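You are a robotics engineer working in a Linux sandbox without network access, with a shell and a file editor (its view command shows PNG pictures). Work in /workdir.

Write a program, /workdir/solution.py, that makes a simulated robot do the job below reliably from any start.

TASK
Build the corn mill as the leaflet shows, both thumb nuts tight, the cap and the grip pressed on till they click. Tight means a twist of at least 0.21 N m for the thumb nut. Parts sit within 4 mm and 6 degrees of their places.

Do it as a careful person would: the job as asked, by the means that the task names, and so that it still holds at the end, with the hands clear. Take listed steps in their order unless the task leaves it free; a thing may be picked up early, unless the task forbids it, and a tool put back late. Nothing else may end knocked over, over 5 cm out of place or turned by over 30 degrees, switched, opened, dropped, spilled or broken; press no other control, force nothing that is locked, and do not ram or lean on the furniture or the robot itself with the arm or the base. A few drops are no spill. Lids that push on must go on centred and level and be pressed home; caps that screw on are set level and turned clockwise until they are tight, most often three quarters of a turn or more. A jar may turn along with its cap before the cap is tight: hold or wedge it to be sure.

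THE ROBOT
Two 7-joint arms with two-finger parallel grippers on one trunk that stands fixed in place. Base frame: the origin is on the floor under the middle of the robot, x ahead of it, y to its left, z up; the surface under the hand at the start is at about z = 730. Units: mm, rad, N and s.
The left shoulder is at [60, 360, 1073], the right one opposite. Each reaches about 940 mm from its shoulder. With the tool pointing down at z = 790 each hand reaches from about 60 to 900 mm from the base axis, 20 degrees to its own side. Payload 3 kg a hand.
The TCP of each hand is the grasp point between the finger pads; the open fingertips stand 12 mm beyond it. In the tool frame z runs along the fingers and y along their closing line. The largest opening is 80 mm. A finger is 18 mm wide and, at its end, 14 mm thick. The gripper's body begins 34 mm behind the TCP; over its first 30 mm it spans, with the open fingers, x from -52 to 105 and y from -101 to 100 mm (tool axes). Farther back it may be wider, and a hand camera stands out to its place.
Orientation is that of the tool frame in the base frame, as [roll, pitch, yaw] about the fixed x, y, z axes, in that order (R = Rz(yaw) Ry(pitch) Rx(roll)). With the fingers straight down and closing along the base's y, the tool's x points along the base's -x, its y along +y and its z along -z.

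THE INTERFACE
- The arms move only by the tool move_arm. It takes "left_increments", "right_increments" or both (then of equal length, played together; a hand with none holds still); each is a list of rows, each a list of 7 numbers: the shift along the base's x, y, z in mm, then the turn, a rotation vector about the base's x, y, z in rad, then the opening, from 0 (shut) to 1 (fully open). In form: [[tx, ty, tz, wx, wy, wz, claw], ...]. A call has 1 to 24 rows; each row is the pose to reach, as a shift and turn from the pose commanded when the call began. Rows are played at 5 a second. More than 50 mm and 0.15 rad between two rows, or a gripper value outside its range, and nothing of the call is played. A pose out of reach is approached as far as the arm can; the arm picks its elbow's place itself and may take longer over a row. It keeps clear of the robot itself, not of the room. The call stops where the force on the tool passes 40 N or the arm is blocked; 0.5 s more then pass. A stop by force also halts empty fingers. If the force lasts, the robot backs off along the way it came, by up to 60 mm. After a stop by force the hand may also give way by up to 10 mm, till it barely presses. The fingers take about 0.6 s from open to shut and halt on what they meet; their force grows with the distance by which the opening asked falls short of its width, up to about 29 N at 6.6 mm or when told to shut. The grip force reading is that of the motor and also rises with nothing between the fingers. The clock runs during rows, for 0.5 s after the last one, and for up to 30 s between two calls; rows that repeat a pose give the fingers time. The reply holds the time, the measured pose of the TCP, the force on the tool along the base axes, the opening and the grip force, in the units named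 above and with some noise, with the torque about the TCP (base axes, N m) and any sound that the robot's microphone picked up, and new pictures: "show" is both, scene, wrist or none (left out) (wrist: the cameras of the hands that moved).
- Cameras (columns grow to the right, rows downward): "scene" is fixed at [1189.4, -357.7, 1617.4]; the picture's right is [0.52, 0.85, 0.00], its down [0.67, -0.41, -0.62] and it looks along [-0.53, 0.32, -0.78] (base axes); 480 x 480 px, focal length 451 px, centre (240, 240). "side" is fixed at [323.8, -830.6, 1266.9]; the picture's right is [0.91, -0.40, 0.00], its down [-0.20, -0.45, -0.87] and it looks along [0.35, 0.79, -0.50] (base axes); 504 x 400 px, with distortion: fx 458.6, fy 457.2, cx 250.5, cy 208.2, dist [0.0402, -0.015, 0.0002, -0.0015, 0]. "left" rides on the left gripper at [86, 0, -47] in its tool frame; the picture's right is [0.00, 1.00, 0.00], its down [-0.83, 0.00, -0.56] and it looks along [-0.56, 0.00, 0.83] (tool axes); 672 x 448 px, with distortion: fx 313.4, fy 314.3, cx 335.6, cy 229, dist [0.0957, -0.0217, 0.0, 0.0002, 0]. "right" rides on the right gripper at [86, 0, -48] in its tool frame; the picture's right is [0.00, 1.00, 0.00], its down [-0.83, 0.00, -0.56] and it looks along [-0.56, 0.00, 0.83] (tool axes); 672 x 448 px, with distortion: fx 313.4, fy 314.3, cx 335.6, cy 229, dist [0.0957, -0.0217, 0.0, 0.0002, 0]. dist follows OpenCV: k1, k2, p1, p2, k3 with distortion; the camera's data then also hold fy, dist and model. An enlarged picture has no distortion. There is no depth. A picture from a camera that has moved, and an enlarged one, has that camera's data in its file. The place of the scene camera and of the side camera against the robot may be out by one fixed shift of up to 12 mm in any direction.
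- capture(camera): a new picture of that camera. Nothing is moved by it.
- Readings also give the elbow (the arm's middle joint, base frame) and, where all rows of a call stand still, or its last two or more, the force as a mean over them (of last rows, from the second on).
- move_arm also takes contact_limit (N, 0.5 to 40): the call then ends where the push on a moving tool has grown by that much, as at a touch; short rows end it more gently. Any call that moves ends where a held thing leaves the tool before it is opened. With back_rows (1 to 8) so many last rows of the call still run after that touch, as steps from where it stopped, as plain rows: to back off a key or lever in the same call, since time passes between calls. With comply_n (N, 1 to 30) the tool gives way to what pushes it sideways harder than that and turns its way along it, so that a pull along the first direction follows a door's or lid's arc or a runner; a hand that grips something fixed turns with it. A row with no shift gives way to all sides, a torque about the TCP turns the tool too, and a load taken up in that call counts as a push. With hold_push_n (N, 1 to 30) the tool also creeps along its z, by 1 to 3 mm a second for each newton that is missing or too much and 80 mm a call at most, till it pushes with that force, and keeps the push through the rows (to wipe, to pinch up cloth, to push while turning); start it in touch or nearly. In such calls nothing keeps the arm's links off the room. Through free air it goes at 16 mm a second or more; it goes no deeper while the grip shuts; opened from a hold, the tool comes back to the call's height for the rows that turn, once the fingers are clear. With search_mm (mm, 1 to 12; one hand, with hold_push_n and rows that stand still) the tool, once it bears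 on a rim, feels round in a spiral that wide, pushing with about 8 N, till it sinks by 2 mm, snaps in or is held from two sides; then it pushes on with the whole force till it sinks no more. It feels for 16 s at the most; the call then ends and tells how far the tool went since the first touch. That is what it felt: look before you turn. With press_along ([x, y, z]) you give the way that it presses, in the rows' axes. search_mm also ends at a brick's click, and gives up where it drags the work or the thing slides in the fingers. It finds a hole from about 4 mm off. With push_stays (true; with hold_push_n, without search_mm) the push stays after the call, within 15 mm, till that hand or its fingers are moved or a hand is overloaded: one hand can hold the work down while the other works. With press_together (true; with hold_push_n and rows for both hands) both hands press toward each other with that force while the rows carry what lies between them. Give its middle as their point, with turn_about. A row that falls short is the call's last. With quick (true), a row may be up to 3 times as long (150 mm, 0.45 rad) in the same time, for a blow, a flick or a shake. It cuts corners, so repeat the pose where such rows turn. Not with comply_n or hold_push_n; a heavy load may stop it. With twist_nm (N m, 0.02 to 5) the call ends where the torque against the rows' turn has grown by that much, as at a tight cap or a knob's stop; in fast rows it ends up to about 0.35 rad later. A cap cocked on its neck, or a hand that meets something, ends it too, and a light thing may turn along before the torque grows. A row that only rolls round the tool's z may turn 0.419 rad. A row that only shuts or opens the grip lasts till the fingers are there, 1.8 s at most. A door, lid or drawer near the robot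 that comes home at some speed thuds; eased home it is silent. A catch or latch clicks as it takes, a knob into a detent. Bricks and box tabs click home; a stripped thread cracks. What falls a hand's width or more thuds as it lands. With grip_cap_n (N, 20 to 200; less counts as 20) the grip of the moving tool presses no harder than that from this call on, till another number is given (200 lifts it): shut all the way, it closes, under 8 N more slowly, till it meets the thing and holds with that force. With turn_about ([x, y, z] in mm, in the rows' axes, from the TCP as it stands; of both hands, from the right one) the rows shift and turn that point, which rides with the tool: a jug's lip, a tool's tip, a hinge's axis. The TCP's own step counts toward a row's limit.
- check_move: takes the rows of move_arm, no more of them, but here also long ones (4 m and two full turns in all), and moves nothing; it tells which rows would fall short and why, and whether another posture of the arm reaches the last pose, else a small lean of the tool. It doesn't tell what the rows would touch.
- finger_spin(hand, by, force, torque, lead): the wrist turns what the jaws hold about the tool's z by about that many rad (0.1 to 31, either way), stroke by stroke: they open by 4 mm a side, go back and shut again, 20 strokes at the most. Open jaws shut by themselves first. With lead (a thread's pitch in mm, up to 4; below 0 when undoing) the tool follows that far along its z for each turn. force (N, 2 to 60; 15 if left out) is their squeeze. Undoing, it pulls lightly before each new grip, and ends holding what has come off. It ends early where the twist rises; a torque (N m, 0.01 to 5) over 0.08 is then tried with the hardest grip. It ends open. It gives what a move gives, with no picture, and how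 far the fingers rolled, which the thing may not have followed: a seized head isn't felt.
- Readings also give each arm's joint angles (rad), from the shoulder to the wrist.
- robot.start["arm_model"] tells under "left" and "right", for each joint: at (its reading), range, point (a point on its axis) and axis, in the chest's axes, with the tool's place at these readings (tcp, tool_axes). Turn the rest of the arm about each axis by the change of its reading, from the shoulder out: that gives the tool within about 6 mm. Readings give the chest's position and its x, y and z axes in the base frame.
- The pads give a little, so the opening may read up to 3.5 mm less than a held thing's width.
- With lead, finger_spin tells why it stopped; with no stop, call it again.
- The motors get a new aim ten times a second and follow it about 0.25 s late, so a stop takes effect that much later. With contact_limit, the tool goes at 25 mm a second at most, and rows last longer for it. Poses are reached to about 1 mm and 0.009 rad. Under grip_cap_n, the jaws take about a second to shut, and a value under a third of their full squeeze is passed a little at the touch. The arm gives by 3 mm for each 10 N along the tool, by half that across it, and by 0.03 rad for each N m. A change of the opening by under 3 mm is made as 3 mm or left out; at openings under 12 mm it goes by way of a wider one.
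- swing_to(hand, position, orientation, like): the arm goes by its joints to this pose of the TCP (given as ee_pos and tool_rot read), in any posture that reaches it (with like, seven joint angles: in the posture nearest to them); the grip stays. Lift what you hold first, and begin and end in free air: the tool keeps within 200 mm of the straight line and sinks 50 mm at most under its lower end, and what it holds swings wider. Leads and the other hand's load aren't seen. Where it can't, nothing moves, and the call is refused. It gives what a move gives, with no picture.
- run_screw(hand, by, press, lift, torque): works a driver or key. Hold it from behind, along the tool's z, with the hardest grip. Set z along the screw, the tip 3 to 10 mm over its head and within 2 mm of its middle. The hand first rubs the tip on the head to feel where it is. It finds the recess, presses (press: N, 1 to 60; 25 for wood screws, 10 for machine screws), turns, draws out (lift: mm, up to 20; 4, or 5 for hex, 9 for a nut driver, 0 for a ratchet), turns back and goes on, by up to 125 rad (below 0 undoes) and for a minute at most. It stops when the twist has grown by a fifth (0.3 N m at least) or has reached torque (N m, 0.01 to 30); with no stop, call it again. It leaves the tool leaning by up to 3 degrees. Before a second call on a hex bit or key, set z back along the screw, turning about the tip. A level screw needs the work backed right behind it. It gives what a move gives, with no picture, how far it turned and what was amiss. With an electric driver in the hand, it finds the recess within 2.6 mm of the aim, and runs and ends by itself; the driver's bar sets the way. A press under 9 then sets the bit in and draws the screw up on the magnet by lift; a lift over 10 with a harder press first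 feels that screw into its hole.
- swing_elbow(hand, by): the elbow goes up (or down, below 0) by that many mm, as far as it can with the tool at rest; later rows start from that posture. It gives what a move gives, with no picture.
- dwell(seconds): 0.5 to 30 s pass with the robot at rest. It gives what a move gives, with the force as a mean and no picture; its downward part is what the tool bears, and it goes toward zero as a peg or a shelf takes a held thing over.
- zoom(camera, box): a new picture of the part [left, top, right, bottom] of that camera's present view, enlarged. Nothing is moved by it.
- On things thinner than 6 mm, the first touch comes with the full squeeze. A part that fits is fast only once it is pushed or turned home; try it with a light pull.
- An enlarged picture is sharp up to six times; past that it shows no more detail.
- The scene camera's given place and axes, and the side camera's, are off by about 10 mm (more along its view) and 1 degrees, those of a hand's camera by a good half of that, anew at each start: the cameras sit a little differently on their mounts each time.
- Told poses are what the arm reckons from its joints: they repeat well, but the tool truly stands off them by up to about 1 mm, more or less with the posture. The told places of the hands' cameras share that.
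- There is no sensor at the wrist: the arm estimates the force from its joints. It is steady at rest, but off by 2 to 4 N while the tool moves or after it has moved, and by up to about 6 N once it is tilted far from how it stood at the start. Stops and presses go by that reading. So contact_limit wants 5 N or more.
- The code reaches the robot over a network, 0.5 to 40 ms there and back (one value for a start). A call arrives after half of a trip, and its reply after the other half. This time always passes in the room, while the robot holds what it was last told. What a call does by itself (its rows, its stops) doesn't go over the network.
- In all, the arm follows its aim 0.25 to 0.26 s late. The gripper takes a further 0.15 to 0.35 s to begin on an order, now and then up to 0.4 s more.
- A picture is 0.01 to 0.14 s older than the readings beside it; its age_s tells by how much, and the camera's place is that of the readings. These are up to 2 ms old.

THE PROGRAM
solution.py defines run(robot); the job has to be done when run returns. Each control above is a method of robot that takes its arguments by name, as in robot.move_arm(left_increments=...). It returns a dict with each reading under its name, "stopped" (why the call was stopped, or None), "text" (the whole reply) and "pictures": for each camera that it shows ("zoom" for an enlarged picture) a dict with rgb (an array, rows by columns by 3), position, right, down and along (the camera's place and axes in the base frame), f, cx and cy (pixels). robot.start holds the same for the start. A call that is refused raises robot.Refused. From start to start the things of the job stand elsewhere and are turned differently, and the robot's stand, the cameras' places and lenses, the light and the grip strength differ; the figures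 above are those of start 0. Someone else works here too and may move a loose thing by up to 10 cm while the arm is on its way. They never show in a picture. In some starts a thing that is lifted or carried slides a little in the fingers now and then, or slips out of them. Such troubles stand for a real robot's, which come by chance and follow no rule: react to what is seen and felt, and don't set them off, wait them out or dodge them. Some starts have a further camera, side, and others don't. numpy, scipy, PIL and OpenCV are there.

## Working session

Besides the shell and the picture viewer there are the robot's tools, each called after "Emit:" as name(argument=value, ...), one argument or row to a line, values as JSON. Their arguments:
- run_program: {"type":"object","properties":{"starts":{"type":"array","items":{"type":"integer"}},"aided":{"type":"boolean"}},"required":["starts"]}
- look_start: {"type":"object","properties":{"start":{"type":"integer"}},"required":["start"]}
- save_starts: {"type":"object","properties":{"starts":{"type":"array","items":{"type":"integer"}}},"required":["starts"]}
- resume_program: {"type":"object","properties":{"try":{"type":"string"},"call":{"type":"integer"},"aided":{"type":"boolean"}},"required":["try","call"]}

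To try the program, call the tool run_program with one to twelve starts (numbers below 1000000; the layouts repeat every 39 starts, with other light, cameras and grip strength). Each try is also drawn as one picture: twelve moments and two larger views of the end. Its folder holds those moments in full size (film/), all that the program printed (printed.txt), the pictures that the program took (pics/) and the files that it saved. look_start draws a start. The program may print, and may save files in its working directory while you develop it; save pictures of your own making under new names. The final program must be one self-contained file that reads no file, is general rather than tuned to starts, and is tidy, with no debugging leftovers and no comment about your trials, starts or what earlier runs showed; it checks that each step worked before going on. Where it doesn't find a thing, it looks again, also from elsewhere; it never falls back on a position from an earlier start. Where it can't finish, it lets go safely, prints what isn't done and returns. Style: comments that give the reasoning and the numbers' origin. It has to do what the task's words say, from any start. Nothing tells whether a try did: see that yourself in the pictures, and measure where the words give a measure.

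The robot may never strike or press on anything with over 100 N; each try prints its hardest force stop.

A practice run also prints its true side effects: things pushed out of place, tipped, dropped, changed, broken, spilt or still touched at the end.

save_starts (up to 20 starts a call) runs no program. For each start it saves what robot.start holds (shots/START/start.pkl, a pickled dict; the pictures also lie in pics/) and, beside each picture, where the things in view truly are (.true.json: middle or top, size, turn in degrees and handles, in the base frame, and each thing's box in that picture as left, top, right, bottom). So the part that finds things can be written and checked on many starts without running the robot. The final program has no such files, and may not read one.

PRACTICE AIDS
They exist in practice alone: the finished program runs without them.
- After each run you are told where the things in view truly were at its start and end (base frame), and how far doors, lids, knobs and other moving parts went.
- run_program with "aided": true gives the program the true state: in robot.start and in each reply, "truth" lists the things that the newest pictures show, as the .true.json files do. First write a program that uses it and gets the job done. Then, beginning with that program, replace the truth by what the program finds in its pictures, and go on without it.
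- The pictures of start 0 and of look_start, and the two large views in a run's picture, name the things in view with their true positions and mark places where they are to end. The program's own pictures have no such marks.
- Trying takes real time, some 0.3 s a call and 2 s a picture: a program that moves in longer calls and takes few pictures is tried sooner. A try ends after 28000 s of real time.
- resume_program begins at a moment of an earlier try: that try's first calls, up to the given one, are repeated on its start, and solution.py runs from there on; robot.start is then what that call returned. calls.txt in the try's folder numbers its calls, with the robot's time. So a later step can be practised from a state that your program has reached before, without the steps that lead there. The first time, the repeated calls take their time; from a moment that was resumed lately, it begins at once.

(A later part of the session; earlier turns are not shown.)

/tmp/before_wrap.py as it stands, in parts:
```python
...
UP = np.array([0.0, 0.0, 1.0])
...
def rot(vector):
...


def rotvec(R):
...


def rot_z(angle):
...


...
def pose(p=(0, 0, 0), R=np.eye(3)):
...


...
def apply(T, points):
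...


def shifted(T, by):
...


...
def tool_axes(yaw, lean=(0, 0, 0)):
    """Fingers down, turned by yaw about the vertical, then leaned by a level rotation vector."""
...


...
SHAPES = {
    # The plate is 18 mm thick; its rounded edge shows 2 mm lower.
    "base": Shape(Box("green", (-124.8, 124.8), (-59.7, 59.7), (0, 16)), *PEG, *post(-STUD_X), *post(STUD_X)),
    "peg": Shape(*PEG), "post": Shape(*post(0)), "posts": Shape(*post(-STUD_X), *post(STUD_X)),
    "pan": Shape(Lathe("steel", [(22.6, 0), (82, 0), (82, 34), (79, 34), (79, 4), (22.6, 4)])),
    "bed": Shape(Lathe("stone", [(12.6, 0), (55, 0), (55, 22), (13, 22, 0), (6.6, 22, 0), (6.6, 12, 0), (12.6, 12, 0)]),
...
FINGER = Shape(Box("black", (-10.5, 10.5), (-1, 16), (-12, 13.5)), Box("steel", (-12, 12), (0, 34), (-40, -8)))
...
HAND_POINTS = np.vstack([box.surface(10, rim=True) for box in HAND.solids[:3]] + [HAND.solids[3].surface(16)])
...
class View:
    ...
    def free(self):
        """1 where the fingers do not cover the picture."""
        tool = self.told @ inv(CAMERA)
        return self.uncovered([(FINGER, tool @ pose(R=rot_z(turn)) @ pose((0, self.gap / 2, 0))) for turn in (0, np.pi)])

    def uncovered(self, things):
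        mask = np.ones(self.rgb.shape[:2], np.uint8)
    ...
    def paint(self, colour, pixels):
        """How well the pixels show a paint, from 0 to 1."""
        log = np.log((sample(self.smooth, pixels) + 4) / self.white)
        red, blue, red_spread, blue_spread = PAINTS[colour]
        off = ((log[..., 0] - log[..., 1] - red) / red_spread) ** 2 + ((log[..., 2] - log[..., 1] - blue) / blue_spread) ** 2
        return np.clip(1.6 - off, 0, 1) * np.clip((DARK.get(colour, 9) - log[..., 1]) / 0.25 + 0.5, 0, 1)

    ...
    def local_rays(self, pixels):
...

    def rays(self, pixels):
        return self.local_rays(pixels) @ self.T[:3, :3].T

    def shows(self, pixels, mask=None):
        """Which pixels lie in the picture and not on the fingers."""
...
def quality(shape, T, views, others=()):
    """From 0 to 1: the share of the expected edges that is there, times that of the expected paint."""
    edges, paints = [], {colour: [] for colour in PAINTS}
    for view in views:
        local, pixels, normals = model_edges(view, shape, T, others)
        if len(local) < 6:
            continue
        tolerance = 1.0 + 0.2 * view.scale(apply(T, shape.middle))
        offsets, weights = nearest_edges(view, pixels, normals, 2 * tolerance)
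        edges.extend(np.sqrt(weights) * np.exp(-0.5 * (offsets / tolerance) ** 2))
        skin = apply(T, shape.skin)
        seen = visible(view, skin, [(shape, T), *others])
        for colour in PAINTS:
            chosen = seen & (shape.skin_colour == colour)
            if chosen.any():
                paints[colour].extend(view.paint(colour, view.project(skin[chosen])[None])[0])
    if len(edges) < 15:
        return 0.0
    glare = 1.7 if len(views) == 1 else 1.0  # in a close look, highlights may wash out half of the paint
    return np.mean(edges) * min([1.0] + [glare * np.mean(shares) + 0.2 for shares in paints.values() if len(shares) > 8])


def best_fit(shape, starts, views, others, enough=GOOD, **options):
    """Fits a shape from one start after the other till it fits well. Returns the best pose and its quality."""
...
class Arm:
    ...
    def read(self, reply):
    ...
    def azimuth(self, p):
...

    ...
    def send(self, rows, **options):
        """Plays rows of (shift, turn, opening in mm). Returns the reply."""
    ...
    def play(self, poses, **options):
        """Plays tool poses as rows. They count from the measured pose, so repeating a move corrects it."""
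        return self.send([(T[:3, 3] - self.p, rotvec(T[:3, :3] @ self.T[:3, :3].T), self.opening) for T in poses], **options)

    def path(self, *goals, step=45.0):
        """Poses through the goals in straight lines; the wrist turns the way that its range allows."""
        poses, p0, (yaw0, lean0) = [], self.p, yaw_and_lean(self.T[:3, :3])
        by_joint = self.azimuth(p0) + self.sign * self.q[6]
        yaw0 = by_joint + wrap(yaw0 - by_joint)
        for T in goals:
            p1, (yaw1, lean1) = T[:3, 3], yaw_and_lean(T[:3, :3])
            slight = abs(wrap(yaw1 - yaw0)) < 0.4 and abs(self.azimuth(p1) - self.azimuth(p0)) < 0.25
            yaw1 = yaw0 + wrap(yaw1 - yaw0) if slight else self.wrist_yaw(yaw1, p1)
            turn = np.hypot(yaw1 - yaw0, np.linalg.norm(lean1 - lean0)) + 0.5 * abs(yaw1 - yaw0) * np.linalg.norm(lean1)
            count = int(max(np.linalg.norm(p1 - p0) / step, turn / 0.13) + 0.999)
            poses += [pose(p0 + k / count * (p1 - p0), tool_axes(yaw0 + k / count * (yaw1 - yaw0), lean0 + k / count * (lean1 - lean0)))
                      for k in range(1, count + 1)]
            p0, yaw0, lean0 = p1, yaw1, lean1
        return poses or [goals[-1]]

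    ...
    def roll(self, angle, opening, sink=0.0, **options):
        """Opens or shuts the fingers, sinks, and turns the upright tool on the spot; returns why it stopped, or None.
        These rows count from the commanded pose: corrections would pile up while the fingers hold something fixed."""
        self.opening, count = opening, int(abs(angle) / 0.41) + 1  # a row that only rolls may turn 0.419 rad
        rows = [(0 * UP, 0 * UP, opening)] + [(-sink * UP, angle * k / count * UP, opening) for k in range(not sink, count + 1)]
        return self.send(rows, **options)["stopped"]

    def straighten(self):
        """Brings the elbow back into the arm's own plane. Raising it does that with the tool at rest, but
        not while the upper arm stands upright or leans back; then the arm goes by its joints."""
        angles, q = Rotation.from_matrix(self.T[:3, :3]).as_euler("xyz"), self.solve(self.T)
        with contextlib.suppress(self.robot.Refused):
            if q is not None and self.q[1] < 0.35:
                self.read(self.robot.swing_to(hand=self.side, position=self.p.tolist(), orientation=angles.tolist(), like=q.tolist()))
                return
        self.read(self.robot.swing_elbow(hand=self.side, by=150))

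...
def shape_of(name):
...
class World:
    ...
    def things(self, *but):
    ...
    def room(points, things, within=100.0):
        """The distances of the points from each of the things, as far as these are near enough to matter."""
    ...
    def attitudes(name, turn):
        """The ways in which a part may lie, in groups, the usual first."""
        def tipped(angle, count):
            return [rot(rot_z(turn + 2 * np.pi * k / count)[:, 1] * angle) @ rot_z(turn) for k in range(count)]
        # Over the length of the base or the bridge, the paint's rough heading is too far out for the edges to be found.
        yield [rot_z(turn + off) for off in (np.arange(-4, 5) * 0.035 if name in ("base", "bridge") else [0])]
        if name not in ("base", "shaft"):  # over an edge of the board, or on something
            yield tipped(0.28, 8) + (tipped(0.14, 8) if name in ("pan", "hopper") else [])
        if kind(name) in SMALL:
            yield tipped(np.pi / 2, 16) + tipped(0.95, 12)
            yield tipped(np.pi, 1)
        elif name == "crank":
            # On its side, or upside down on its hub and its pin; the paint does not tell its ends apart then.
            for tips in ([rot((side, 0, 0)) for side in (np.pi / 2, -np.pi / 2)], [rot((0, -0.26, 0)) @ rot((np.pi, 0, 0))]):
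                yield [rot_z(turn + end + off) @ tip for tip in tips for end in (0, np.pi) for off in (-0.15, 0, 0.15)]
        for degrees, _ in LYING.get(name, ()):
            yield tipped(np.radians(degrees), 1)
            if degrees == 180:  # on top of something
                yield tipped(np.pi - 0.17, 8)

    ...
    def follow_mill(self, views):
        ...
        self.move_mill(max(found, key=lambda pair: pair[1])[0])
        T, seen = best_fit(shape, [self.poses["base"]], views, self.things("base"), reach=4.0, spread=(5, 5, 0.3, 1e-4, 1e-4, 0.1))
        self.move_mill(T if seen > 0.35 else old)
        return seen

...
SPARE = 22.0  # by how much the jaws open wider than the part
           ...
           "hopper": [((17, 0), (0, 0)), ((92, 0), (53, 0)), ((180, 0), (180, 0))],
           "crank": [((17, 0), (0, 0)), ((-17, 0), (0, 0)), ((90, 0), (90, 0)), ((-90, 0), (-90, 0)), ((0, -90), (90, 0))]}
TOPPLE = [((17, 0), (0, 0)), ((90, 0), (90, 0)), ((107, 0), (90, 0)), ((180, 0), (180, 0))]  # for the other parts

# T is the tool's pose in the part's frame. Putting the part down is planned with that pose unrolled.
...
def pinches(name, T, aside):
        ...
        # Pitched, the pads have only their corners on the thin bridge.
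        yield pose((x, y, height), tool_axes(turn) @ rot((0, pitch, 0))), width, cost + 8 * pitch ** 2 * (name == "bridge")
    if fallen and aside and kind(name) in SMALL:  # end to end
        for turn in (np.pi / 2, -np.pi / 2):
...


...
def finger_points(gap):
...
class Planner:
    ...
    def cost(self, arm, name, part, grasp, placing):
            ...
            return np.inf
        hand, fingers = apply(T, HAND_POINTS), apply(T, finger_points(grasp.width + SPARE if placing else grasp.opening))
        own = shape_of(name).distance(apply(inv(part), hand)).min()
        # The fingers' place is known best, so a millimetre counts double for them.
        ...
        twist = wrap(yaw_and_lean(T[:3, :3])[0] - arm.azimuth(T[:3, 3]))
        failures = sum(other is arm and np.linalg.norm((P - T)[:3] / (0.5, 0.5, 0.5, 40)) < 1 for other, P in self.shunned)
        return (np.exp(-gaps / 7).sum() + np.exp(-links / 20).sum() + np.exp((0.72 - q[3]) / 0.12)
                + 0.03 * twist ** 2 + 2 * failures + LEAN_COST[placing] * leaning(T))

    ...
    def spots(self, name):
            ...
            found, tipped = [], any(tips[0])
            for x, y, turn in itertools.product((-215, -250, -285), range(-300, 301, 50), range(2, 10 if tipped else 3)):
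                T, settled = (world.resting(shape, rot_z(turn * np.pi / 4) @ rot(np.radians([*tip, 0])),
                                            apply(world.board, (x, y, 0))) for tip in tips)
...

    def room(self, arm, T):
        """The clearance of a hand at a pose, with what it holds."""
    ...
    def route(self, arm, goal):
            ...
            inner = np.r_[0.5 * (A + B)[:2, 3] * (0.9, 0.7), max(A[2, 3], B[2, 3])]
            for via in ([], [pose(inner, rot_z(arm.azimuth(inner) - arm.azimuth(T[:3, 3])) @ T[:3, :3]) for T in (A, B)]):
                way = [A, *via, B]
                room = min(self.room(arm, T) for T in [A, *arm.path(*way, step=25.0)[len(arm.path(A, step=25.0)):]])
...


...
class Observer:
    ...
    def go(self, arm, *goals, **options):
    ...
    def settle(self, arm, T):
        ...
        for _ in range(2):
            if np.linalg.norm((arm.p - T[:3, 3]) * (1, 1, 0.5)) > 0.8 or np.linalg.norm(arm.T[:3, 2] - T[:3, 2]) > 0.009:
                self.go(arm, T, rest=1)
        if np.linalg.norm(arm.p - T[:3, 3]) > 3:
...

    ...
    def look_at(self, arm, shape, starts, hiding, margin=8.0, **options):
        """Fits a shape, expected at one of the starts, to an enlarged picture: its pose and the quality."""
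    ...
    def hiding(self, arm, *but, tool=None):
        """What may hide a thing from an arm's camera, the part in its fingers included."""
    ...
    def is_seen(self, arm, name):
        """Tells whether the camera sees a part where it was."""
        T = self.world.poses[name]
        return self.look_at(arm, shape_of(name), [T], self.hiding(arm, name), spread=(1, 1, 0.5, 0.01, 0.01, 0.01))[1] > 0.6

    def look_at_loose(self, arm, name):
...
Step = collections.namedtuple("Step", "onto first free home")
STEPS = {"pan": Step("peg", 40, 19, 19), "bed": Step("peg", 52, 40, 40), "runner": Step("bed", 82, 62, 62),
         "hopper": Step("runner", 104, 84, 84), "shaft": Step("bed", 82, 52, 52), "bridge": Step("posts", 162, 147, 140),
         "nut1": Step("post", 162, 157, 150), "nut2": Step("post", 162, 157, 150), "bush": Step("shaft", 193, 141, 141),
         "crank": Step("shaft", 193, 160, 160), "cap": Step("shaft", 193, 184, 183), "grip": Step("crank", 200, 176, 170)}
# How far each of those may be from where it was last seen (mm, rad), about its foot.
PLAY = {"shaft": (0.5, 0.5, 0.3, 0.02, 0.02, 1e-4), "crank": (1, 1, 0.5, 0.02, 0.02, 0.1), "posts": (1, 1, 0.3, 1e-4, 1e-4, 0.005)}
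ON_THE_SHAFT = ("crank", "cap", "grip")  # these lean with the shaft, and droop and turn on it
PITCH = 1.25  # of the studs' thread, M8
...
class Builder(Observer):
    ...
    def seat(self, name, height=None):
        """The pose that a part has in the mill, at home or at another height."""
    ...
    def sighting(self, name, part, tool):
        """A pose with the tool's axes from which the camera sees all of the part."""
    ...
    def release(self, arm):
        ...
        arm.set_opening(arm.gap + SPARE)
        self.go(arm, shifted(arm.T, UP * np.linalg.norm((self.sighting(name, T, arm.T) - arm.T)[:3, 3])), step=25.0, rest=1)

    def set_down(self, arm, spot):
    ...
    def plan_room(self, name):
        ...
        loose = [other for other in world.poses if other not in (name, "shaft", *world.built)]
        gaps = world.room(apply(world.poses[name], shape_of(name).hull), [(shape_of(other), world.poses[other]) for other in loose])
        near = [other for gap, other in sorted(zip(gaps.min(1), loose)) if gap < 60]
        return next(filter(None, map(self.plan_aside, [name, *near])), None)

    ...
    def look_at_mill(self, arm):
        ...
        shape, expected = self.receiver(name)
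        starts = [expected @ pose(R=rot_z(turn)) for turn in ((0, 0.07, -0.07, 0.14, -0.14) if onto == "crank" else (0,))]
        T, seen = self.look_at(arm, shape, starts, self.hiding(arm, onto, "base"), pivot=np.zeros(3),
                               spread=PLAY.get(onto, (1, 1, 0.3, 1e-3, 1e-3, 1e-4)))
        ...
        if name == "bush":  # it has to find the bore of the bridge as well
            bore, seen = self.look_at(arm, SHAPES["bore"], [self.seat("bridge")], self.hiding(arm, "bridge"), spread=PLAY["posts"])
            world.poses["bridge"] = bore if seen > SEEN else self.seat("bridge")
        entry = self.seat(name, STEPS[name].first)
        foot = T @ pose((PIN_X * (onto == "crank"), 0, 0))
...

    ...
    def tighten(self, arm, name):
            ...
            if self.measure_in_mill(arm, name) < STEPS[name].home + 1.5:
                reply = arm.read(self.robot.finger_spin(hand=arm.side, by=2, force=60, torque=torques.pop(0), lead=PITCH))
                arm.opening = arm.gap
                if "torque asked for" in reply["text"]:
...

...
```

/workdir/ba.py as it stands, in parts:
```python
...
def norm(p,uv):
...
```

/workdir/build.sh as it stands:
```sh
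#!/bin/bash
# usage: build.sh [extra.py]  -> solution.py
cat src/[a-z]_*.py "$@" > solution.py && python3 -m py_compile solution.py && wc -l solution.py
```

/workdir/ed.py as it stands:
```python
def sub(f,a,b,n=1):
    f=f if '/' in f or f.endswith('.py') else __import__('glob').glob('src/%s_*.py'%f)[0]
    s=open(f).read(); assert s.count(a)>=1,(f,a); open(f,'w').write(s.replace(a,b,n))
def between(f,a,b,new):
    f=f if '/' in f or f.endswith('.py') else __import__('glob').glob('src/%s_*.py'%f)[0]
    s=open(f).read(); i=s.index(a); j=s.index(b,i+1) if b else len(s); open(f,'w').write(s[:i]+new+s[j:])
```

```bash
cd /workdir && python3 - <<'EOF'
from ed import sub
sub('d','''    def rays(self, pixels):
        return self.local_rays(pixels) @ self.T[:3, :3].T

''','')
sub('d','''        return self.uncovered([(FINGER, tool @ pose(R=rot_z(turn)) @ pose((0, self.gap / 2, 0))) for turn in (0, np.pi)])
''','''        return self.uncovered([(FINGER, tool @ pose(R=rot_z(turn)) @ pose((0, self.gap / 2, 0)))
                               for turn in (0, np.pi)])
''')
sub('d','''        off = ((log[..., 0] - log[..., 1] - red) / red_spread) ** 2 + ((log[..., 2] - log[..., 1] - blue) / blue_spread) ** 2
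''','''        off = (((log[..., 0] - log[..., 1] - red) / red_spread) ** 2
               + ((log[..., 2] - log[..., 1] - blue) / blue_spread) ** 2)
''')
sub('e','''    return np.mean(edges) * min([1.0] + [glare * np.mean(shares) + 0.2 for shares in paints.values() if len(shares) > 8])
''','''    painted = [glare * np.mean(shares) + 0.2 for shares in paints.values() if len(shares) > 8]
    return np.mean(edges) * min([1.0] + painted)
''')
sub('f','''        return self.send([(T[:3, 3] - self.p, rotvec(T[:3, :3] @ self.T[:3, :3].T), self.opening) for T in poses], **options)
''','''        rows = [(T[:3, 3] - self.p, rotvec(T[:3, :3] @ self.T[:3, :3].T), self.opening) for T in poses]
        return self.send(rows, **options)
''')
sub('f','''            poses += [pose(p0 + k / count * (p1 - p0), tool_axes(yaw0 + k / count * (yaw1 - yaw0), lean0 + k / count * (lean1 - lean0)))
                      for k in range(1, count + 1)]
''','''            poses += [pose(p0 + s * (p1 - p0), tool_axes(yaw0 + s * (yaw1 - yaw0), lean0 + s * (lean1 - lean0)))
                      for s in (k / count for k in range(1, count + 1))]
''')
sub('f','''        rows = [(0 * UP, 0 * UP, opening)] + [(-sink * UP, angle * k / count * UP, opening) for k in range(not sink, count + 1)]
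        return self.send(rows, **options)["stopped"]
''','''        rows = [(-sink * UP, angle * k / count * UP, opening) for k in range(not sink, count + 1)]
        return self.send([(0 * UP, 0 * UP, opening)] + rows, **options)["stopped"]
''')
sub('f','''                self.read(self.robot.swing_to(hand=self.side, position=self.p.tolist(), orientation=angles.tolist(), like=q.tolist()))
''','''                self.read(self.robot.swing_to(hand=self.side, position=self.p.tolist(), orientation=angles.tolist(),
                                              like=q.tolist()))
''')
sub('g','''            for tips in ([rot((side, 0, 0)) for side in (np.pi / 2, -np.pi / 2)], [rot((0, -0.26, 0)) @ rot((np.pi, 0, 0))]):
''','''            for tips in ([rot((side, 0, 0)) for side in (np.pi / 2, -np.pi / 2)],
                         [rot((0, -0.26, 0)) @ rot((np.pi, 0, 0))]):
''')
sub('g','''        T, seen = best_fit(shape, [self.poses["base"]], views, self.things("base"), reach=4.0, spread=(5, 5, 0.3, 1e-4, 1e-4, 0.1))
''','''        T, seen = best_fit(shape, [self.poses["base"]], views, self.things("base"), reach=4.0,
                           spread=(5, 5, 0.3, 1e-4, 1e-4, 0.1))
''')
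sub('h','''((90, 0), (90, 0)), ((-90, 0), (-90, 0)), ((0, -90), (90, 0))]}
''','''((90, 0), (90, 0)), ((-90, 0), (-90, 0)),
                     ((0, -90), (90, 0))]}
''')
sub('h','''        yield pose((x, y, height), tool_axes(turn) @ rot((0, pitch, 0))), width, cost + 8 * pitch ** 2 * (name == "bridge")
''','''        cost += 8 * pitch ** 2 * (name == "bridge")
        yield pose((x, y, height), tool_axes(turn) @ rot((0, pitch, 0))), width, cost
''')
sub('h','''        hand, fingers = apply(T, HAND_POINTS), apply(T, finger_points(grasp.width + SPARE if placing else grasp.opening))
''','''        hand = apply(T, HAND_POINTS)
        fingers = apply(T, finger_points(grasp.width + SPARE if placing else grasp.opening))
''')
sub('h','''        failures = sum(other is arm and np.linalg.norm((P - T)[:3] / (0.5, 0.5, 0.5, 40)) < 1 for other, P in self.shunned)
''','''        failures = sum(other is arm and np.linalg.norm((P - T)[:3] / (0.5, 0.5, 0.5, 40)) < 1
                       for other, P in self.shunned)
''')
sub('h','''            for x, y, turn in itertools.product((-215, -250, -285), range(-300, 301, 50), range(2, 10 if tipped else 3)):
''','''            turns = range(2, 10 if tipped else 3)
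            for x, y, turn in itertools.product((-215, -250, -285), range(-300, 301, 50), turns):
''')
sub('h','''            for via in ([], [pose(inner, rot_z(arm.azimuth(inner) - arm.azimuth(T[:3, 3])) @ T[:3, :3]) for T in (A, B)]):
''','''            detour = [pose(inner, rot_z(arm.azimuth(inner) - arm.azimuth(T[:3, 3])) @ T[:3, :3]) for T in (A, B)]
            for via in ([], detour):
''')
sub('i','''            if np.linalg.norm((arm.p - T[:3, 3]) * (1, 1, 0.5)) > 0.8 or np.linalg.norm(arm.T[:3, 2] - T[:3, 2]) > 0.009:
''','''            off = arm.T[:3] - T[:3]
            if np.linalg.norm(off[:, 3] * (1, 1, 0.5)) > 0.8 or np.linalg.norm(off[:, 2]) > 0.009:
''')
sub('i','''        T = self.world.poses[name]
        return self.look_at(arm, shape_of(name), [T], self.hiding(arm, name), spread=(1, 1, 0.5, 0.01, 0.01, 0.01))[1] > 0.6
''','''        _, seen = self.look_at(arm, shape_of(name), [self.world.poses[name]], self.hiding(arm, name),
                               spread=(1, 1, 0.5, 0.01, 0.01, 0.01))
        return seen > 0.6
''')
sub('i','''STEPS = {"pan": Step("peg", 40, 19, 19), "bed": Step("peg", 52, 40, 40), "runner": Step("bed", 82, 62, 62),
         "hopper": Step("runner", 104, 84, 84), "shaft": Step("bed", 82, 52, 52), "bridge": Step("posts", 162, 147, 140),
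         "nut1": Step("post", 162, 157, 150), "nut2": Step("post", 162, 157, 150), "bush": Step("shaft", 193, 141, 141),
         "crank": Step("shaft", 193, 160, 160), "cap": Step("shaft", 193, 184, 183), "grip": Step("crank", 200, 176, 170)}
''','''STEPS = {"pan": Step("peg", 40, 19, 19), "bed": Step("peg", 52, 40, 40),
         "runner": Step("bed", 82, 62, 62), "hopper": Step("runner", 104, 84, 84),
         "shaft": Step("bed", 82, 52, 52), "bridge": Step("posts", 162, 147, 140),
         "nut1": Step("post", 162, 157, 150), "nut2": Step("post", 162, 157, 150),
         "bush": Step("shaft", 193, 141, 141), "crank": Step("shaft", 193, 160, 160),
         "cap": Step("shaft", 193, 184, 183), "grip": Step("crank", 200, 176, 170)}
''')
sub('i','''"crank": (1, 1, 0.5, 0.02, 0.02, 0.1), "posts":''','''"crank": (1, 1, 0.5, 0.02, 0.02, 0.1),
        "posts":''')
sub('i','''        self.go(arm, shifted(arm.T, UP * np.linalg.norm((self.sighting(name, T, arm.T) - arm.T)[:3, 3])), step=25.0, rest=1)
''','''        rise = np.linalg.norm((self.sighting(name, T, arm.T) - arm.T)[:3, 3])
        self.go(arm, shifted(arm.T, UP * rise), step=25.0, rest=1)
''')
sub('i','''        gaps = world.room(apply(world.poses[name], shape_of(name).hull), [(shape_of(other), world.poses[other]) for other in loose])
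''','''        gaps = world.room(apply(world.poses[name], shape_of(name).hull),
                          [(shape_of(other), world.poses[other]) for other in loose])
''')
sub('i','''        starts = [expected @ pose(R=rot_z(turn)) for turn in ((0, 0.07, -0.07, 0.14, -0.14) if onto == "crank" else (0,))]
''','''        turns = (0, 0.07, -0.07, 0.14, -0.14) if onto == "crank" else (0,)
        starts = [expected @ pose(R=rot_z(turn)) for turn in turns]
''')
sub('i','''            bore, seen = self.look_at(arm, SHAPES["bore"], [self.seat("bridge")], self.hiding(arm, "bridge"), spread=PLAY["posts"])
''','''            bore, seen = self.look_at(arm, SHAPES["bore"], [self.seat("bridge")], self.hiding(arm, "bridge"),
                                      spread=PLAY["posts"])
''')
sub('i','''                reply = arm.read(self.robot.finger_spin(hand=arm.side, by=2, force=60, torque=torques.pop(0), lead=PITCH))
''','''                reply = self.robot.finger_spin(hand=arm.side, by=2, force=60, torque=torques.pop(0), lead=PITCH)
                arm.read(reply)
''')
EOF
./build.sh; awk 'length>120 {print FILENAME":"FNR": "$0}' src/*.py; diff /tmp/before_wrap.py solution.py | grep -c '^[<>]'; grep -n "\.rays\b" solution.py *.py | head; cat tplan.py | head -40
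```

```text
2136 solution.py
86
from dev import *
import sys,time
o = lambda T: '(%s y%.0f l%.0f)' % (','.join('%d'%v for v in T[:3, 3]), np.degrees(yaw_and_lean(T[:3, :3])[0]), np.degrees(leaning(T)))
def show(p): return 'NONE' if not p else '%s %s %.1f %s>%s'%(p.name,p.arm.side[0],p.cost,o(p.pick@p.grasp.T),o(p.place@p.grasp.T))
def world_of(s):
    r=Rb(); r.start=pickle.load(open(f'shots/{s}/start.pkl','rb')); B=Builder(r); W=B.world; k=1
    bd=([t for t in truth(s) if 'board' in t['name']]+[dict(centre=np.add(t['centre'],(20,0,0)),yaw=0) for t in truth(s) if 'base' in t['name']])[0]; W.board=pose((*bd['centre'][:2],742),rot_z(np.radians(wrap(bd['yaw'],90))))
    for a,b,c in true_poses(s):
        if a=='nut':
            if k>2 or (k==2 and np.linalg.norm((W.poses['nut1']-b)[:2,3])<5): continue
            a+=str(k); k+=1
        if c>3:   # tilt direction: the one that lies best on the ground
            sh=shape_of(a); m=apply(b,sh.middle); opts=[turned(b,rot(rot_z(t)[:,1]*np.radians(c)),m) for t in np.radians(np.arange(0,360,10))]
            b=min(opts,key=lambda T:abs((apply(T,np.r_[sh.hull,sh.skin])[:,2]-W.ground(apply(T,np.r_[sh.hull,sh.skin]))).min()))
        W.poses[a]=b
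    lf=[t for t in truth(s) if 'leaflet' in t['name']]
    R=rot_z(-np.pi/2)@rot((np.radians(60),0,0)); W.fixtures=[(Shape(Box('paper',(-260,260),(0,300),(-260,0))),pose(W.board[:3,3]+(215,0,-12),R))]
    W.fixtures.append((SOCKET,W.poses['shaft']))
    for a in B.arms: a.home[1,3]=W.board[1,3]+a.sign*400; a.T=a.home; a.p=a.T[:3,3]; a.white=np.ones(3)
    return B
if __name__=='__main__':
  for s in map(int,sys.argv[1:]):
    B=world_of(s); W=B.world; t0=time.time(); out=[]
    for n in (reversed(STEPS) if __import__('os').environ.get('REV') else STEPS):
        for k in range(3):
            T=W.poses[n]
            if np.linalg.norm((T-W.poses['base'])[:2,3])>280 or B.plan_in_turn(n,T): break
            p=B.plan_room(n); out.append('early %s'%show(p))
            if not p: break
            W.poses[p.name]=p.place
    for n in STEPS:
        for k in range(3):
            p=B.planner.plan(n,W.poses[n],B.goal(n))
            if p: break
            p2=B.plan_room(n); out.append('** %s t%.0f aside %s'%(n,tilt(W.poses[n]),show(p2)))
            if not p2: break
            T=p2.place; tl=tilt(T); want=0 if tl<45 else 90
            W.poses[p2.name]=W.resting(shape_of(p2.name),rot(unit(np.cross(T[:3,2],UP)+1e-9)*np.radians(tl-want))@T[:3,:3],apply(T,shape_of(p2.name).middle))
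        if p and (p.cost>2.5 or leaning(p.place@p.grasp.T)>.3 or leaning(p.pick@p.grasp.T)>.4): out.append('t%.0f %s'%(tilt(W.poses[n]),show(p)))
        W.poses[n]=B.seat(n); W.built.append(n)
```

```bash
cd /workdir && OMP_NUM_THREADS=1 OPENBLAS_NUM_THREADS=1 timeout 100 python3 tplan.py 10 22 && tail -5 solution.py
```

```text
10 5s early bridge l 1.3 (735,25,763 y-90 l0)>(405,-25,743 y-90 l0) | t19 crank r 2.7 (536,-441,750 y-84 l8)>(599,25,918 y0 l12) | t0 cap r 2.7 (686,-61,760 y168 l24)>(598,24,944 y30 l24)
22 10s early bridge r 2.5 (784,-25,765 y90 l5)>(384,-25,745 y90 l5) | ** grip t90 aside grip r 2.7 (884,-375,748 y-180 l14)>(447,-325,748 y-0 l14) | t90 grip l 5.2 (442,-325,745 y180 l27)>(584,-21,951 y-60 l63)

def run(robot):
    builder = Builder(robot)
    builder.build()
    builder.finish()
```

Emit:
run_program(
  starts=[127,139,193,214,261,304],
)

```text
start 127: the program ran to its end; ended at 707 s after 364 calls; force stops 0; side effects: none; picture: runs/038_start127/film.png
truly, at the start (base frame, mm): mill base middle [600.0, 25.0, 823.0], turned -90.0 degrees; masa pan middle [517.0, 275.0, 759.0], turned -26.0 degrees; bed stone middle [720.0, 245.0, 763.0], turned -90.0 degrees; runner stone middle [737.0, 459.0, 763.0], turned 177.0 degrees; corn hopper middle [591.0, -264.0, 767.0], turned 0.0 degrees; feed shaft middle [590.0, 410.0, 812.0], turned -90.0 degrees; mill bridge middle [735.0, 25.0, 755.0], turned -90.0 degrees; red nylon bush middle [414.0, 431.0, 739.0], turned 158.0 degrees; mill crank middle [534.0, -415.0, 763.0], turned -174.0 degrees; thumb nut middle [705.0, -171.0, 750.0], turned -145.0 degrees; thumb nut middle [754.0, -303.0, 750.0], turned 136.0 degrees; black shaft cap middle [685.0, -61.0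, 751.0], turned -87.0 degrees; wooden grip middle [632.0, -387.0, 763.0], turned 121.0 degrees; cream prep board middle [620.0, 25.0, 749.0], turned -90.0 degrees; kitchen scale middle [800.0, -670.0, 909.0], turned -86.0 degrees
truly, at the end (base frame, mm): mill base middle [600.0, 25.0, 823.0], turned -90.0 degrees; masa pan middle [600.0, 24.0, 778.0], turned -71.0 degrees; bed stone middle [600.0, 25.0, 803.0], turned -133.0 degrees; runner stone middle [601.0, 25.0, 825.0], turned 77.0 degrees; corn hopper middle [601.0, 26.0, 851.0], turned 33.0 degrees; feed shaft middle [600.0, 25.0, 865.0], turned -136.0 degrees; mill bridge middle [599.0, 25.0, 887.0], turned -90.0 degrees; red nylon bush middle [600.0, 25.0, 893.0], turned 65.0 degrees; mill crank middle [569.0, 25.0, 921.0], turned -91.0 degrees; thumb nut middle [600.0, -83.0, 900.0], turned -124.0 degrees; thumb nut middle [599.0, 133.0, 900.0], turned 146.0 degrees; black shaft cap middle [599.0, 25.0, 934.0], turned 138.0 degrees; wooden grip middle [534.0, 26.0, 932.0], turned 161.0 degrees; kitchen scale middle [800.0, -670.0, 909.0], turned -86.0 degrees
All parts are built in.

start 139: the program ran to its end; ended at 837 s after 451 calls; force stops 0; side effects: none; picture: runs/038_start139/film.png
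truly, at the start (base frame, mm): mill base middle [650.0, -25.0, 823.0], turned -90.0 degrees; masa pan middle [541.0, 210.0, 759.0], turned 91.0 degrees; bed stone middle [770.0, 195.0, 763.0], turned -90.0 degrees; runner stone middle [815.0, 334.0, 763.0], turned 101.0 degrees; corn hopper middle [526.0, -260.0, 767.0], turned -140.0 degrees; feed shaft middle [640.0, 360.0, 812.0], turned -90.0 degrees; mill bridge middle [785.0, -25.0, 755.0], turned -90.0 degrees; red nylon bush middle [545.0, 327.0, 751.0], turned -10.0 degrees; mill crank middle [656.0, -410.0, 762.0], turned -7.0 degrees; thumb nut middle [728.0, -208.0, 750.0], turned 173.0 degrees; thumb nut middle [536.0, -60.0, 750.0], turned -29.0 degrees; black shaft cap middle [803.0, -241.0, 751.0], turned -83.0 degrees; wooden grip middle [877.0, -375.0, 742.0], turned -90.0 degrees; cream prep board middle [670.0, -25.0, 749.0], turned -90.0 degrees
truly, at the end (base frame, mm): mill base middle [650.0, -25.0, 823.0], turned -90.0 degrees; masa pan middle [650.0, -24.0, 778.0], turned 88.0 degrees; bed stone middle [651.0, -25.0, 803.0], turned -146.0 degrees; runner stone middle [651.0, -25.0, 825.0], turned -23.0 degrees; corn hopper middle [652.0, -25.0, 851.0], turned -101.0 degrees; feed shaft middle [651.0, -25.0, 865.0], turned -122.0 degrees; mill bridge middle [651.0, -25.0, 887.0], turned -90.0 degrees; red nylon bush middle [651.0, -25.0, 893.0], turned -80.0 degrees; mill crank middle [620.0, -26.0, 921.0], turned -88.0 degrees; thumb nut middle [650.0, -133.0, 900.0], turned 90.0 degrees; thumb nut middle [650.0, 83.0, 900.0], turned -22.0 degrees; black shaft cap middle [650.0, -25.0, 934.0], turned -62.0 degrees; wooden grip middle [585.0, -27.0, 933.0], turned -137.0 degrees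; kitchen timer middle [590.0, -710.0, 917.0], turned -100.0 degrees; kitchen scale middle [850.0, -720.0, 909.0], turned -86.0 degrees
truly, parts that move: dial turns from 0 (shut) to 355 (open) degrees: 0 at the start, 0 to 0 on the way, 0 at the end
Trouble: the runner slipped out of the fingers
Trouble: the runner slipped out of the fingers
All parts are built in.

start 193: the program ran to its end; ended at 760 s after 399 calls; force stops 0; side effects: none; picture: runs/038_start193/film.png
truly, at the start (base frame, mm): mill base middle [650.0, 25.0, 823.0], turned -90.0 degrees; masa pan middle [602.0, 260.0, 759.0], turned 94.0 degrees; bed stone middle [770.0, 245.0, 763.0], turned -90.0 degrees; runner stone middle [774.0, 473.0, 762.0], turned 23.0 degrees; corn hopper middle [585.0, -200.0, 767.0], turned -90.0 degrees; feed shaft middle [640.0, 410.0, 812.0], turned -90.0 degrees; mill bridge middle [785.0, 25.0, 755.0], turned -90.0 degrees; red nylon bush middle [584.0, 416.0, 751.0], turned -24.0 degrees; mill crank middle [636.0, -332.0, 762.0], turned -78.0 degrees; thumb nut middle [741.0, -162.0, 750.0], turned 8.0 degrees; thumb nut middle [668.0, -391.0, 750.0], turned 68.0 degrees; black shaft cap middle [827.0, -117.0, 751.0], turned -83.0 degrees; wooden grip middle [461.0, -206.0, 742.0], turned -86.0 degrees; cream prep board middle [670.0, 25.0, 749.0], turned -90.0 degrees
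truly, at the end (base frame, mm): mill base middle [650.0, 25.0, 823.0], turned -90.0 degrees; masa pan middle [651.0, 25.0, 778.0], turned 67.0 degrees; bed stone middle [651.0, 26.0, 803.0], turned -133.0 degrees; runner stone middle [650.0, 26.0, 825.0], turned -110.0 degrees; corn hopper middle [651.0, 27.0, 851.0], turned -60.0 degrees; feed shaft middle [651.0, 25.0, 865.0], turned -136.0 degrees; mill bridge middle [649.0, 25.0, 887.0], turned -90.0 degrees; red nylon bush middle [650.0, 25.0, 892.0], turned -107.0 degrees; mill crank middle [621.0, 24.0, 921.0], turned -90.0 degrees; thumb nut middle [650.0, -83.0, 900.0], turned 22.0 degrees; thumb nut middle [650.0, 133.0, 900.0], turned 156.0 degrees; black shaft cap middle [651.0, 25.0, 935.0], turned 46.0 degrees; wooden grip middle [586.0, 24.0, 933.0], turned 116.0 degrees; kitchen timer middle [590.0, -660.0, 917.0], turned -100.0 degrees; kitchen scale tare button middle [768.0, -731.0, 919.0], slid to -0.0 (shut 0.0, open 2.0); kitchen scale middle [850.0, -670.0, 909.0], turned -86.0 degrees
truly, parts that move: kitchen scale tare button slides from 0 (shut) to 2 (open) mm: -0 at the start, -0 to -0 on the way, -0 at the end; dial turns from 0 (shut) to 355 (open) degrees: 0 at the start, 0 to 0 on the way, 0 at the end
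Trouble: stopped in row 2 (right hand): the arm was blocked (forearm on something outside); the commanded pose is now the measured one
All parts are built in.

start 214: the program ran to its end; ended at 666 s after 368 calls; force stops 0; side effects: none; picture: runs/038_start214/film.png
truly, at the start (base frame, mm): mill base middle [600.0, 25.0, 823.0], turned -90.0 degrees; masa pan middle [550.0, 270.0, 759.0], turned -90.0 degrees; bed stone middle [720.0, 245.0, 763.0], turned -90.0 degrees; runner stone middle [794.0, 458.0, 761.0], turned -117.0 degrees; corn hopper middle [437.0, -168.0, 764.0], turned -97.0 degrees; feed shaft middle [590.0, 410.0, 812.0], turned -90.0 degrees; mill bridge middle [735.0, 25.0, 755.0], turned -90.0 degrees; red nylon bush middle [422.0, 354.0, 739.0], turned -153.0 degrees; mill crank middle [607.0, -231.0, 762.0], turned 170.0 degrees; thumb nut middle [688.0, -86.0, 750.0], turned -97.0 degrees; thumb nut middle [609.0, -366.0, 750.0], turned -67.0 degrees; black shaft cap middle [620.0, -151.0, 751.0], turned 9.0 degrees; wooden grip middle [680.0, -243.0, 763.0], turned -72.0 degrees; cream prep board middle [620.0, 25.0, 749.0], turned -90.0 degrees; mill leaflet middle [915.0, 34.0, 863.0], turned -88.0 degrees
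truly, at the end (base frame, mm): mill base middle [600.0, 25.0, 823.0], turned -90.0 degrees; masa pan middle [600.0, 25.0, 778.0], turned -123.0 degrees; bed stone middle [601.0, 25.0, 803.0], turned -126.0 degrees; runner stone middle [600.0, 25.0, 825.0], turned 148.0 degrees; corn hopper middle [601.0, 24.0, 851.0], turned -55.0 degrees; feed shaft middle [600.0, 26.0, 865.0], turned -132.0 degrees; mill bridge middle [599.0, 25.0, 887.0], turned -90.0 degrees; red nylon bush middle [600.0, 26.0, 893.0], turned 113.0 degrees; mill crank middle [568.0, 25.0, 921.0], turned -88.0 degrees; thumb nut middle [600.0, 133.0, 900.0], turned 135.0 degrees; thumb nut middle [600.0, -83.0, 900.0], turned -44.0 degrees; black shaft cap middle [599.0, 26.0, 935.0], turned -45.0 degrees; wooden grip middle [533.0, 24.0, 932.0], turned -47.0 degrees; dial middle [540.0, -660.0, 948.0], turned to 0.0 degrees (shut 0.0, open 355.0); kitchen timer middle [540.0, -660.0, 917.0], turned -100.0 degrees; kitchen scale middle [800.0, -670.0, 909.0], turned -86.0 degrees
truly, parts that move: dial turns from 0 (shut) to 355 (open) degrees: 0 at the start, 0 to 0 on the way, 0 at the end
All parts are built in.

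start 261: the program ran to its end; ended at 706 s after 389 calls; force stops 0; side effects: none; picture: runs/038_start261/film.png
truly, at the start (base frame, mm): mill base middle [650.0, -25.0, 823.0], turned -90.0 degrees; masa pan middle [600.0, 220.0, 759.0], turned -90.0 degrees; bed stone middle [770.0, 195.0, 763.0], turned -90.0 degrees; runner stone middle [746.0, 412.0, 763.0], turned -27.0 degrees; corn hopper middle [552.0, -273.0, 767.0], turned 30.0 degrees; feed shaft middle [640.0, 360.0, 812.0], turned -90.0 degrees; mill bridge middle [785.0, -25.0, 755.0], turned -90.0 degrees; red nylon bush middle [506.0, 340.0, 751.0], turned 152.0 degrees; mill crank middle [615.0, -478.0, 759.0], turned 42.0 degrees; thumb nut middle [710.0, -215.0, 750.0], turned -90.0 degrees; thumb nut middle [753.0, -367.0, 750.0], turned -64.0 degrees; black shaft cap middle [790.0, -195.0, 751.0], turned 82.0 degrees; wooden grip middle [702.0, -307.0, 763.0], turned -100.0 degrees; cream prep board middle [670.0, -25.0, 749.0], turned -90.0 degrees
truly, at the end (base frame, mm): mill base middle [650.0, -25.0, 823.0], turned -90.0 degrees; masa pan middle [650.0, -26.0, 778.0], turned -113.0 degrees; bed stone middle [651.0, -25.0, 803.0], turned -123.0 degrees; runner stone middle [651.0, -25.0, 825.0], turned -137.0 degrees; corn hopper middle [651.0, -26.0, 851.0], turned 71.0 degrees; feed shaft middle [650.0, -25.0, 865.0], turned -135.0 degrees; mill bridge middle [650.0, -25.0, 887.0], turned -90.0 degrees; red nylon bush middle [650.0, -25.0, 893.0], turned 54.0 degrees; mill crank middle [618.0, -25.0, 921.0], turned -90.0 degrees; thumb nut middle [650.0, -133.0, 900.0], turned 164.0 degrees; thumb nut middle [650.0, 83.0, 900.0], turned 74.0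 degrees; black shaft cap middle [649.0, -26.0, 935.0], turned 100.0 degrees; wooden grip middle [583.0, -25.0, 932.0], turned -72.0 degrees; kitchen scale middle [850.0, -720.0, 909.0], turned -86.0 degrees
Trouble: the nut1 slipped out of the fingers
All parts are built in.

start 304: the program ran to its end; ended at 792 s after 438 calls; force stops 0; side effects: none; picture: runs/038_start304/film.png
truly, at the start (base frame, mm): mill base middle [645.0, 66.0, 823.0], turned -91.0 degrees; masa pan middle [538.0, 326.0, 759.0], turned -104.0 degrees; bed stone middle [767.0, 284.0, 763.0], turned -91.0 degrees; runner stone middle [845.0, 502.0, 761.0], turned -48.0 degrees; corn hopper middle [577.0, -158.0, 767.0], turned -91.0 degrees; feed shaft middle [639.0, 451.0, 812.0], turned -91.0 degrees; mill bridge middle [780.0, 64.0, 755.0], turned -91.0 degrees; red nylon bush middle [590.0, 474.0, 751.0], turned -164.0 degrees; mill crank middle [613.0, -289.0, 762.0], turned -87.0 degrees; thumb nut middle [677.0, -142.0, 750.0], turned 116.0 degrees; thumb nut middle [732.0, -257.0, 750.0], turned 51.0 degrees; black shaft cap middle [773.0, -101.0, 751.0], turned -150.0 degrees; wooden grip middle [816.0, -250.0, 763.0], turned 103.0 degrees; cream prep board middle [665.0, 66.0, 749.0], turned -91.0 degrees
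truly, at the end (base frame, mm): mill base middle [645.0, 66.0, 823.0], turned -91.0 degrees; masa pan middle [645.0, 66.0, 778.0], turned -105.0 degrees; bed stone middle [645.0, 67.0, 803.0], turned -143.0 degrees; runner stone middle [645.0, 67.0, 825.0], turned -147.0 degrees; corn hopper middle [645.0, 67.0, 851.0], turned -58.0 degrees; feed shaft middle [646.0, 67.0, 865.0], turned -133.0 degrees; mill bridge middle [644.0, 66.0, 887.0], turned -91.0 degrees; red nylon bush middle [645.0, 67.0, 893.0], turned 105.0 degrees; mill crank middle [615.0, 67.0, 921.0], turned -90.0 degrees; thumb nut middle [643.0, -42.0, 900.0], turned 169.0 degrees; thumb nut middle [646.0, 174.0, 900.0], turned 112.0 degrees; black shaft cap middle [645.0, 67.0, 935.0], turned -128.0 degrees; wooden grip middle [580.0, 67.0, 933.0], turned 139.0 degrees; dial middle [590.0, -610.0, 948.0], turned to 0.0 degrees (shut 0.0, open 355.0); kitchen timer middle [590.0, -610.0, 917.0], turned -100.0 degrees; kitchen scale tare button middle [768.0, -681.0, 919.0], slid to -0.0 (shut 0.0, open 2.0)
truly, parts that move: dial turns from 0 (shut) to 355 (open) degrees: 0 at the start, 0 to 0 on the way, 0 at the end; kitchen scale tare button slides from 0 (shut) to 2 (open) mm: -0 at the start, -0 to -0 on the way, -0 at the end
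Trouble: the hopper slipped out of the fingers
Trouble: the shaft slipped out of the fingers
All parts are built in.
```

```bash
cd /workdir; cp solution.py /tmp/solution_038.py; cp -r src /tmp/src_038; ls runs/038_start193; wc runs/038_start193/calls.txt; grep -n -i -B14 -A6 "block" runs/038_start193/calls.txt | cut -c1-260
```

```text
calls.txt
film
film.png
pics
printed.txt
solution.py
 399 1596 7892 runs/038_start193/calls.txt
```

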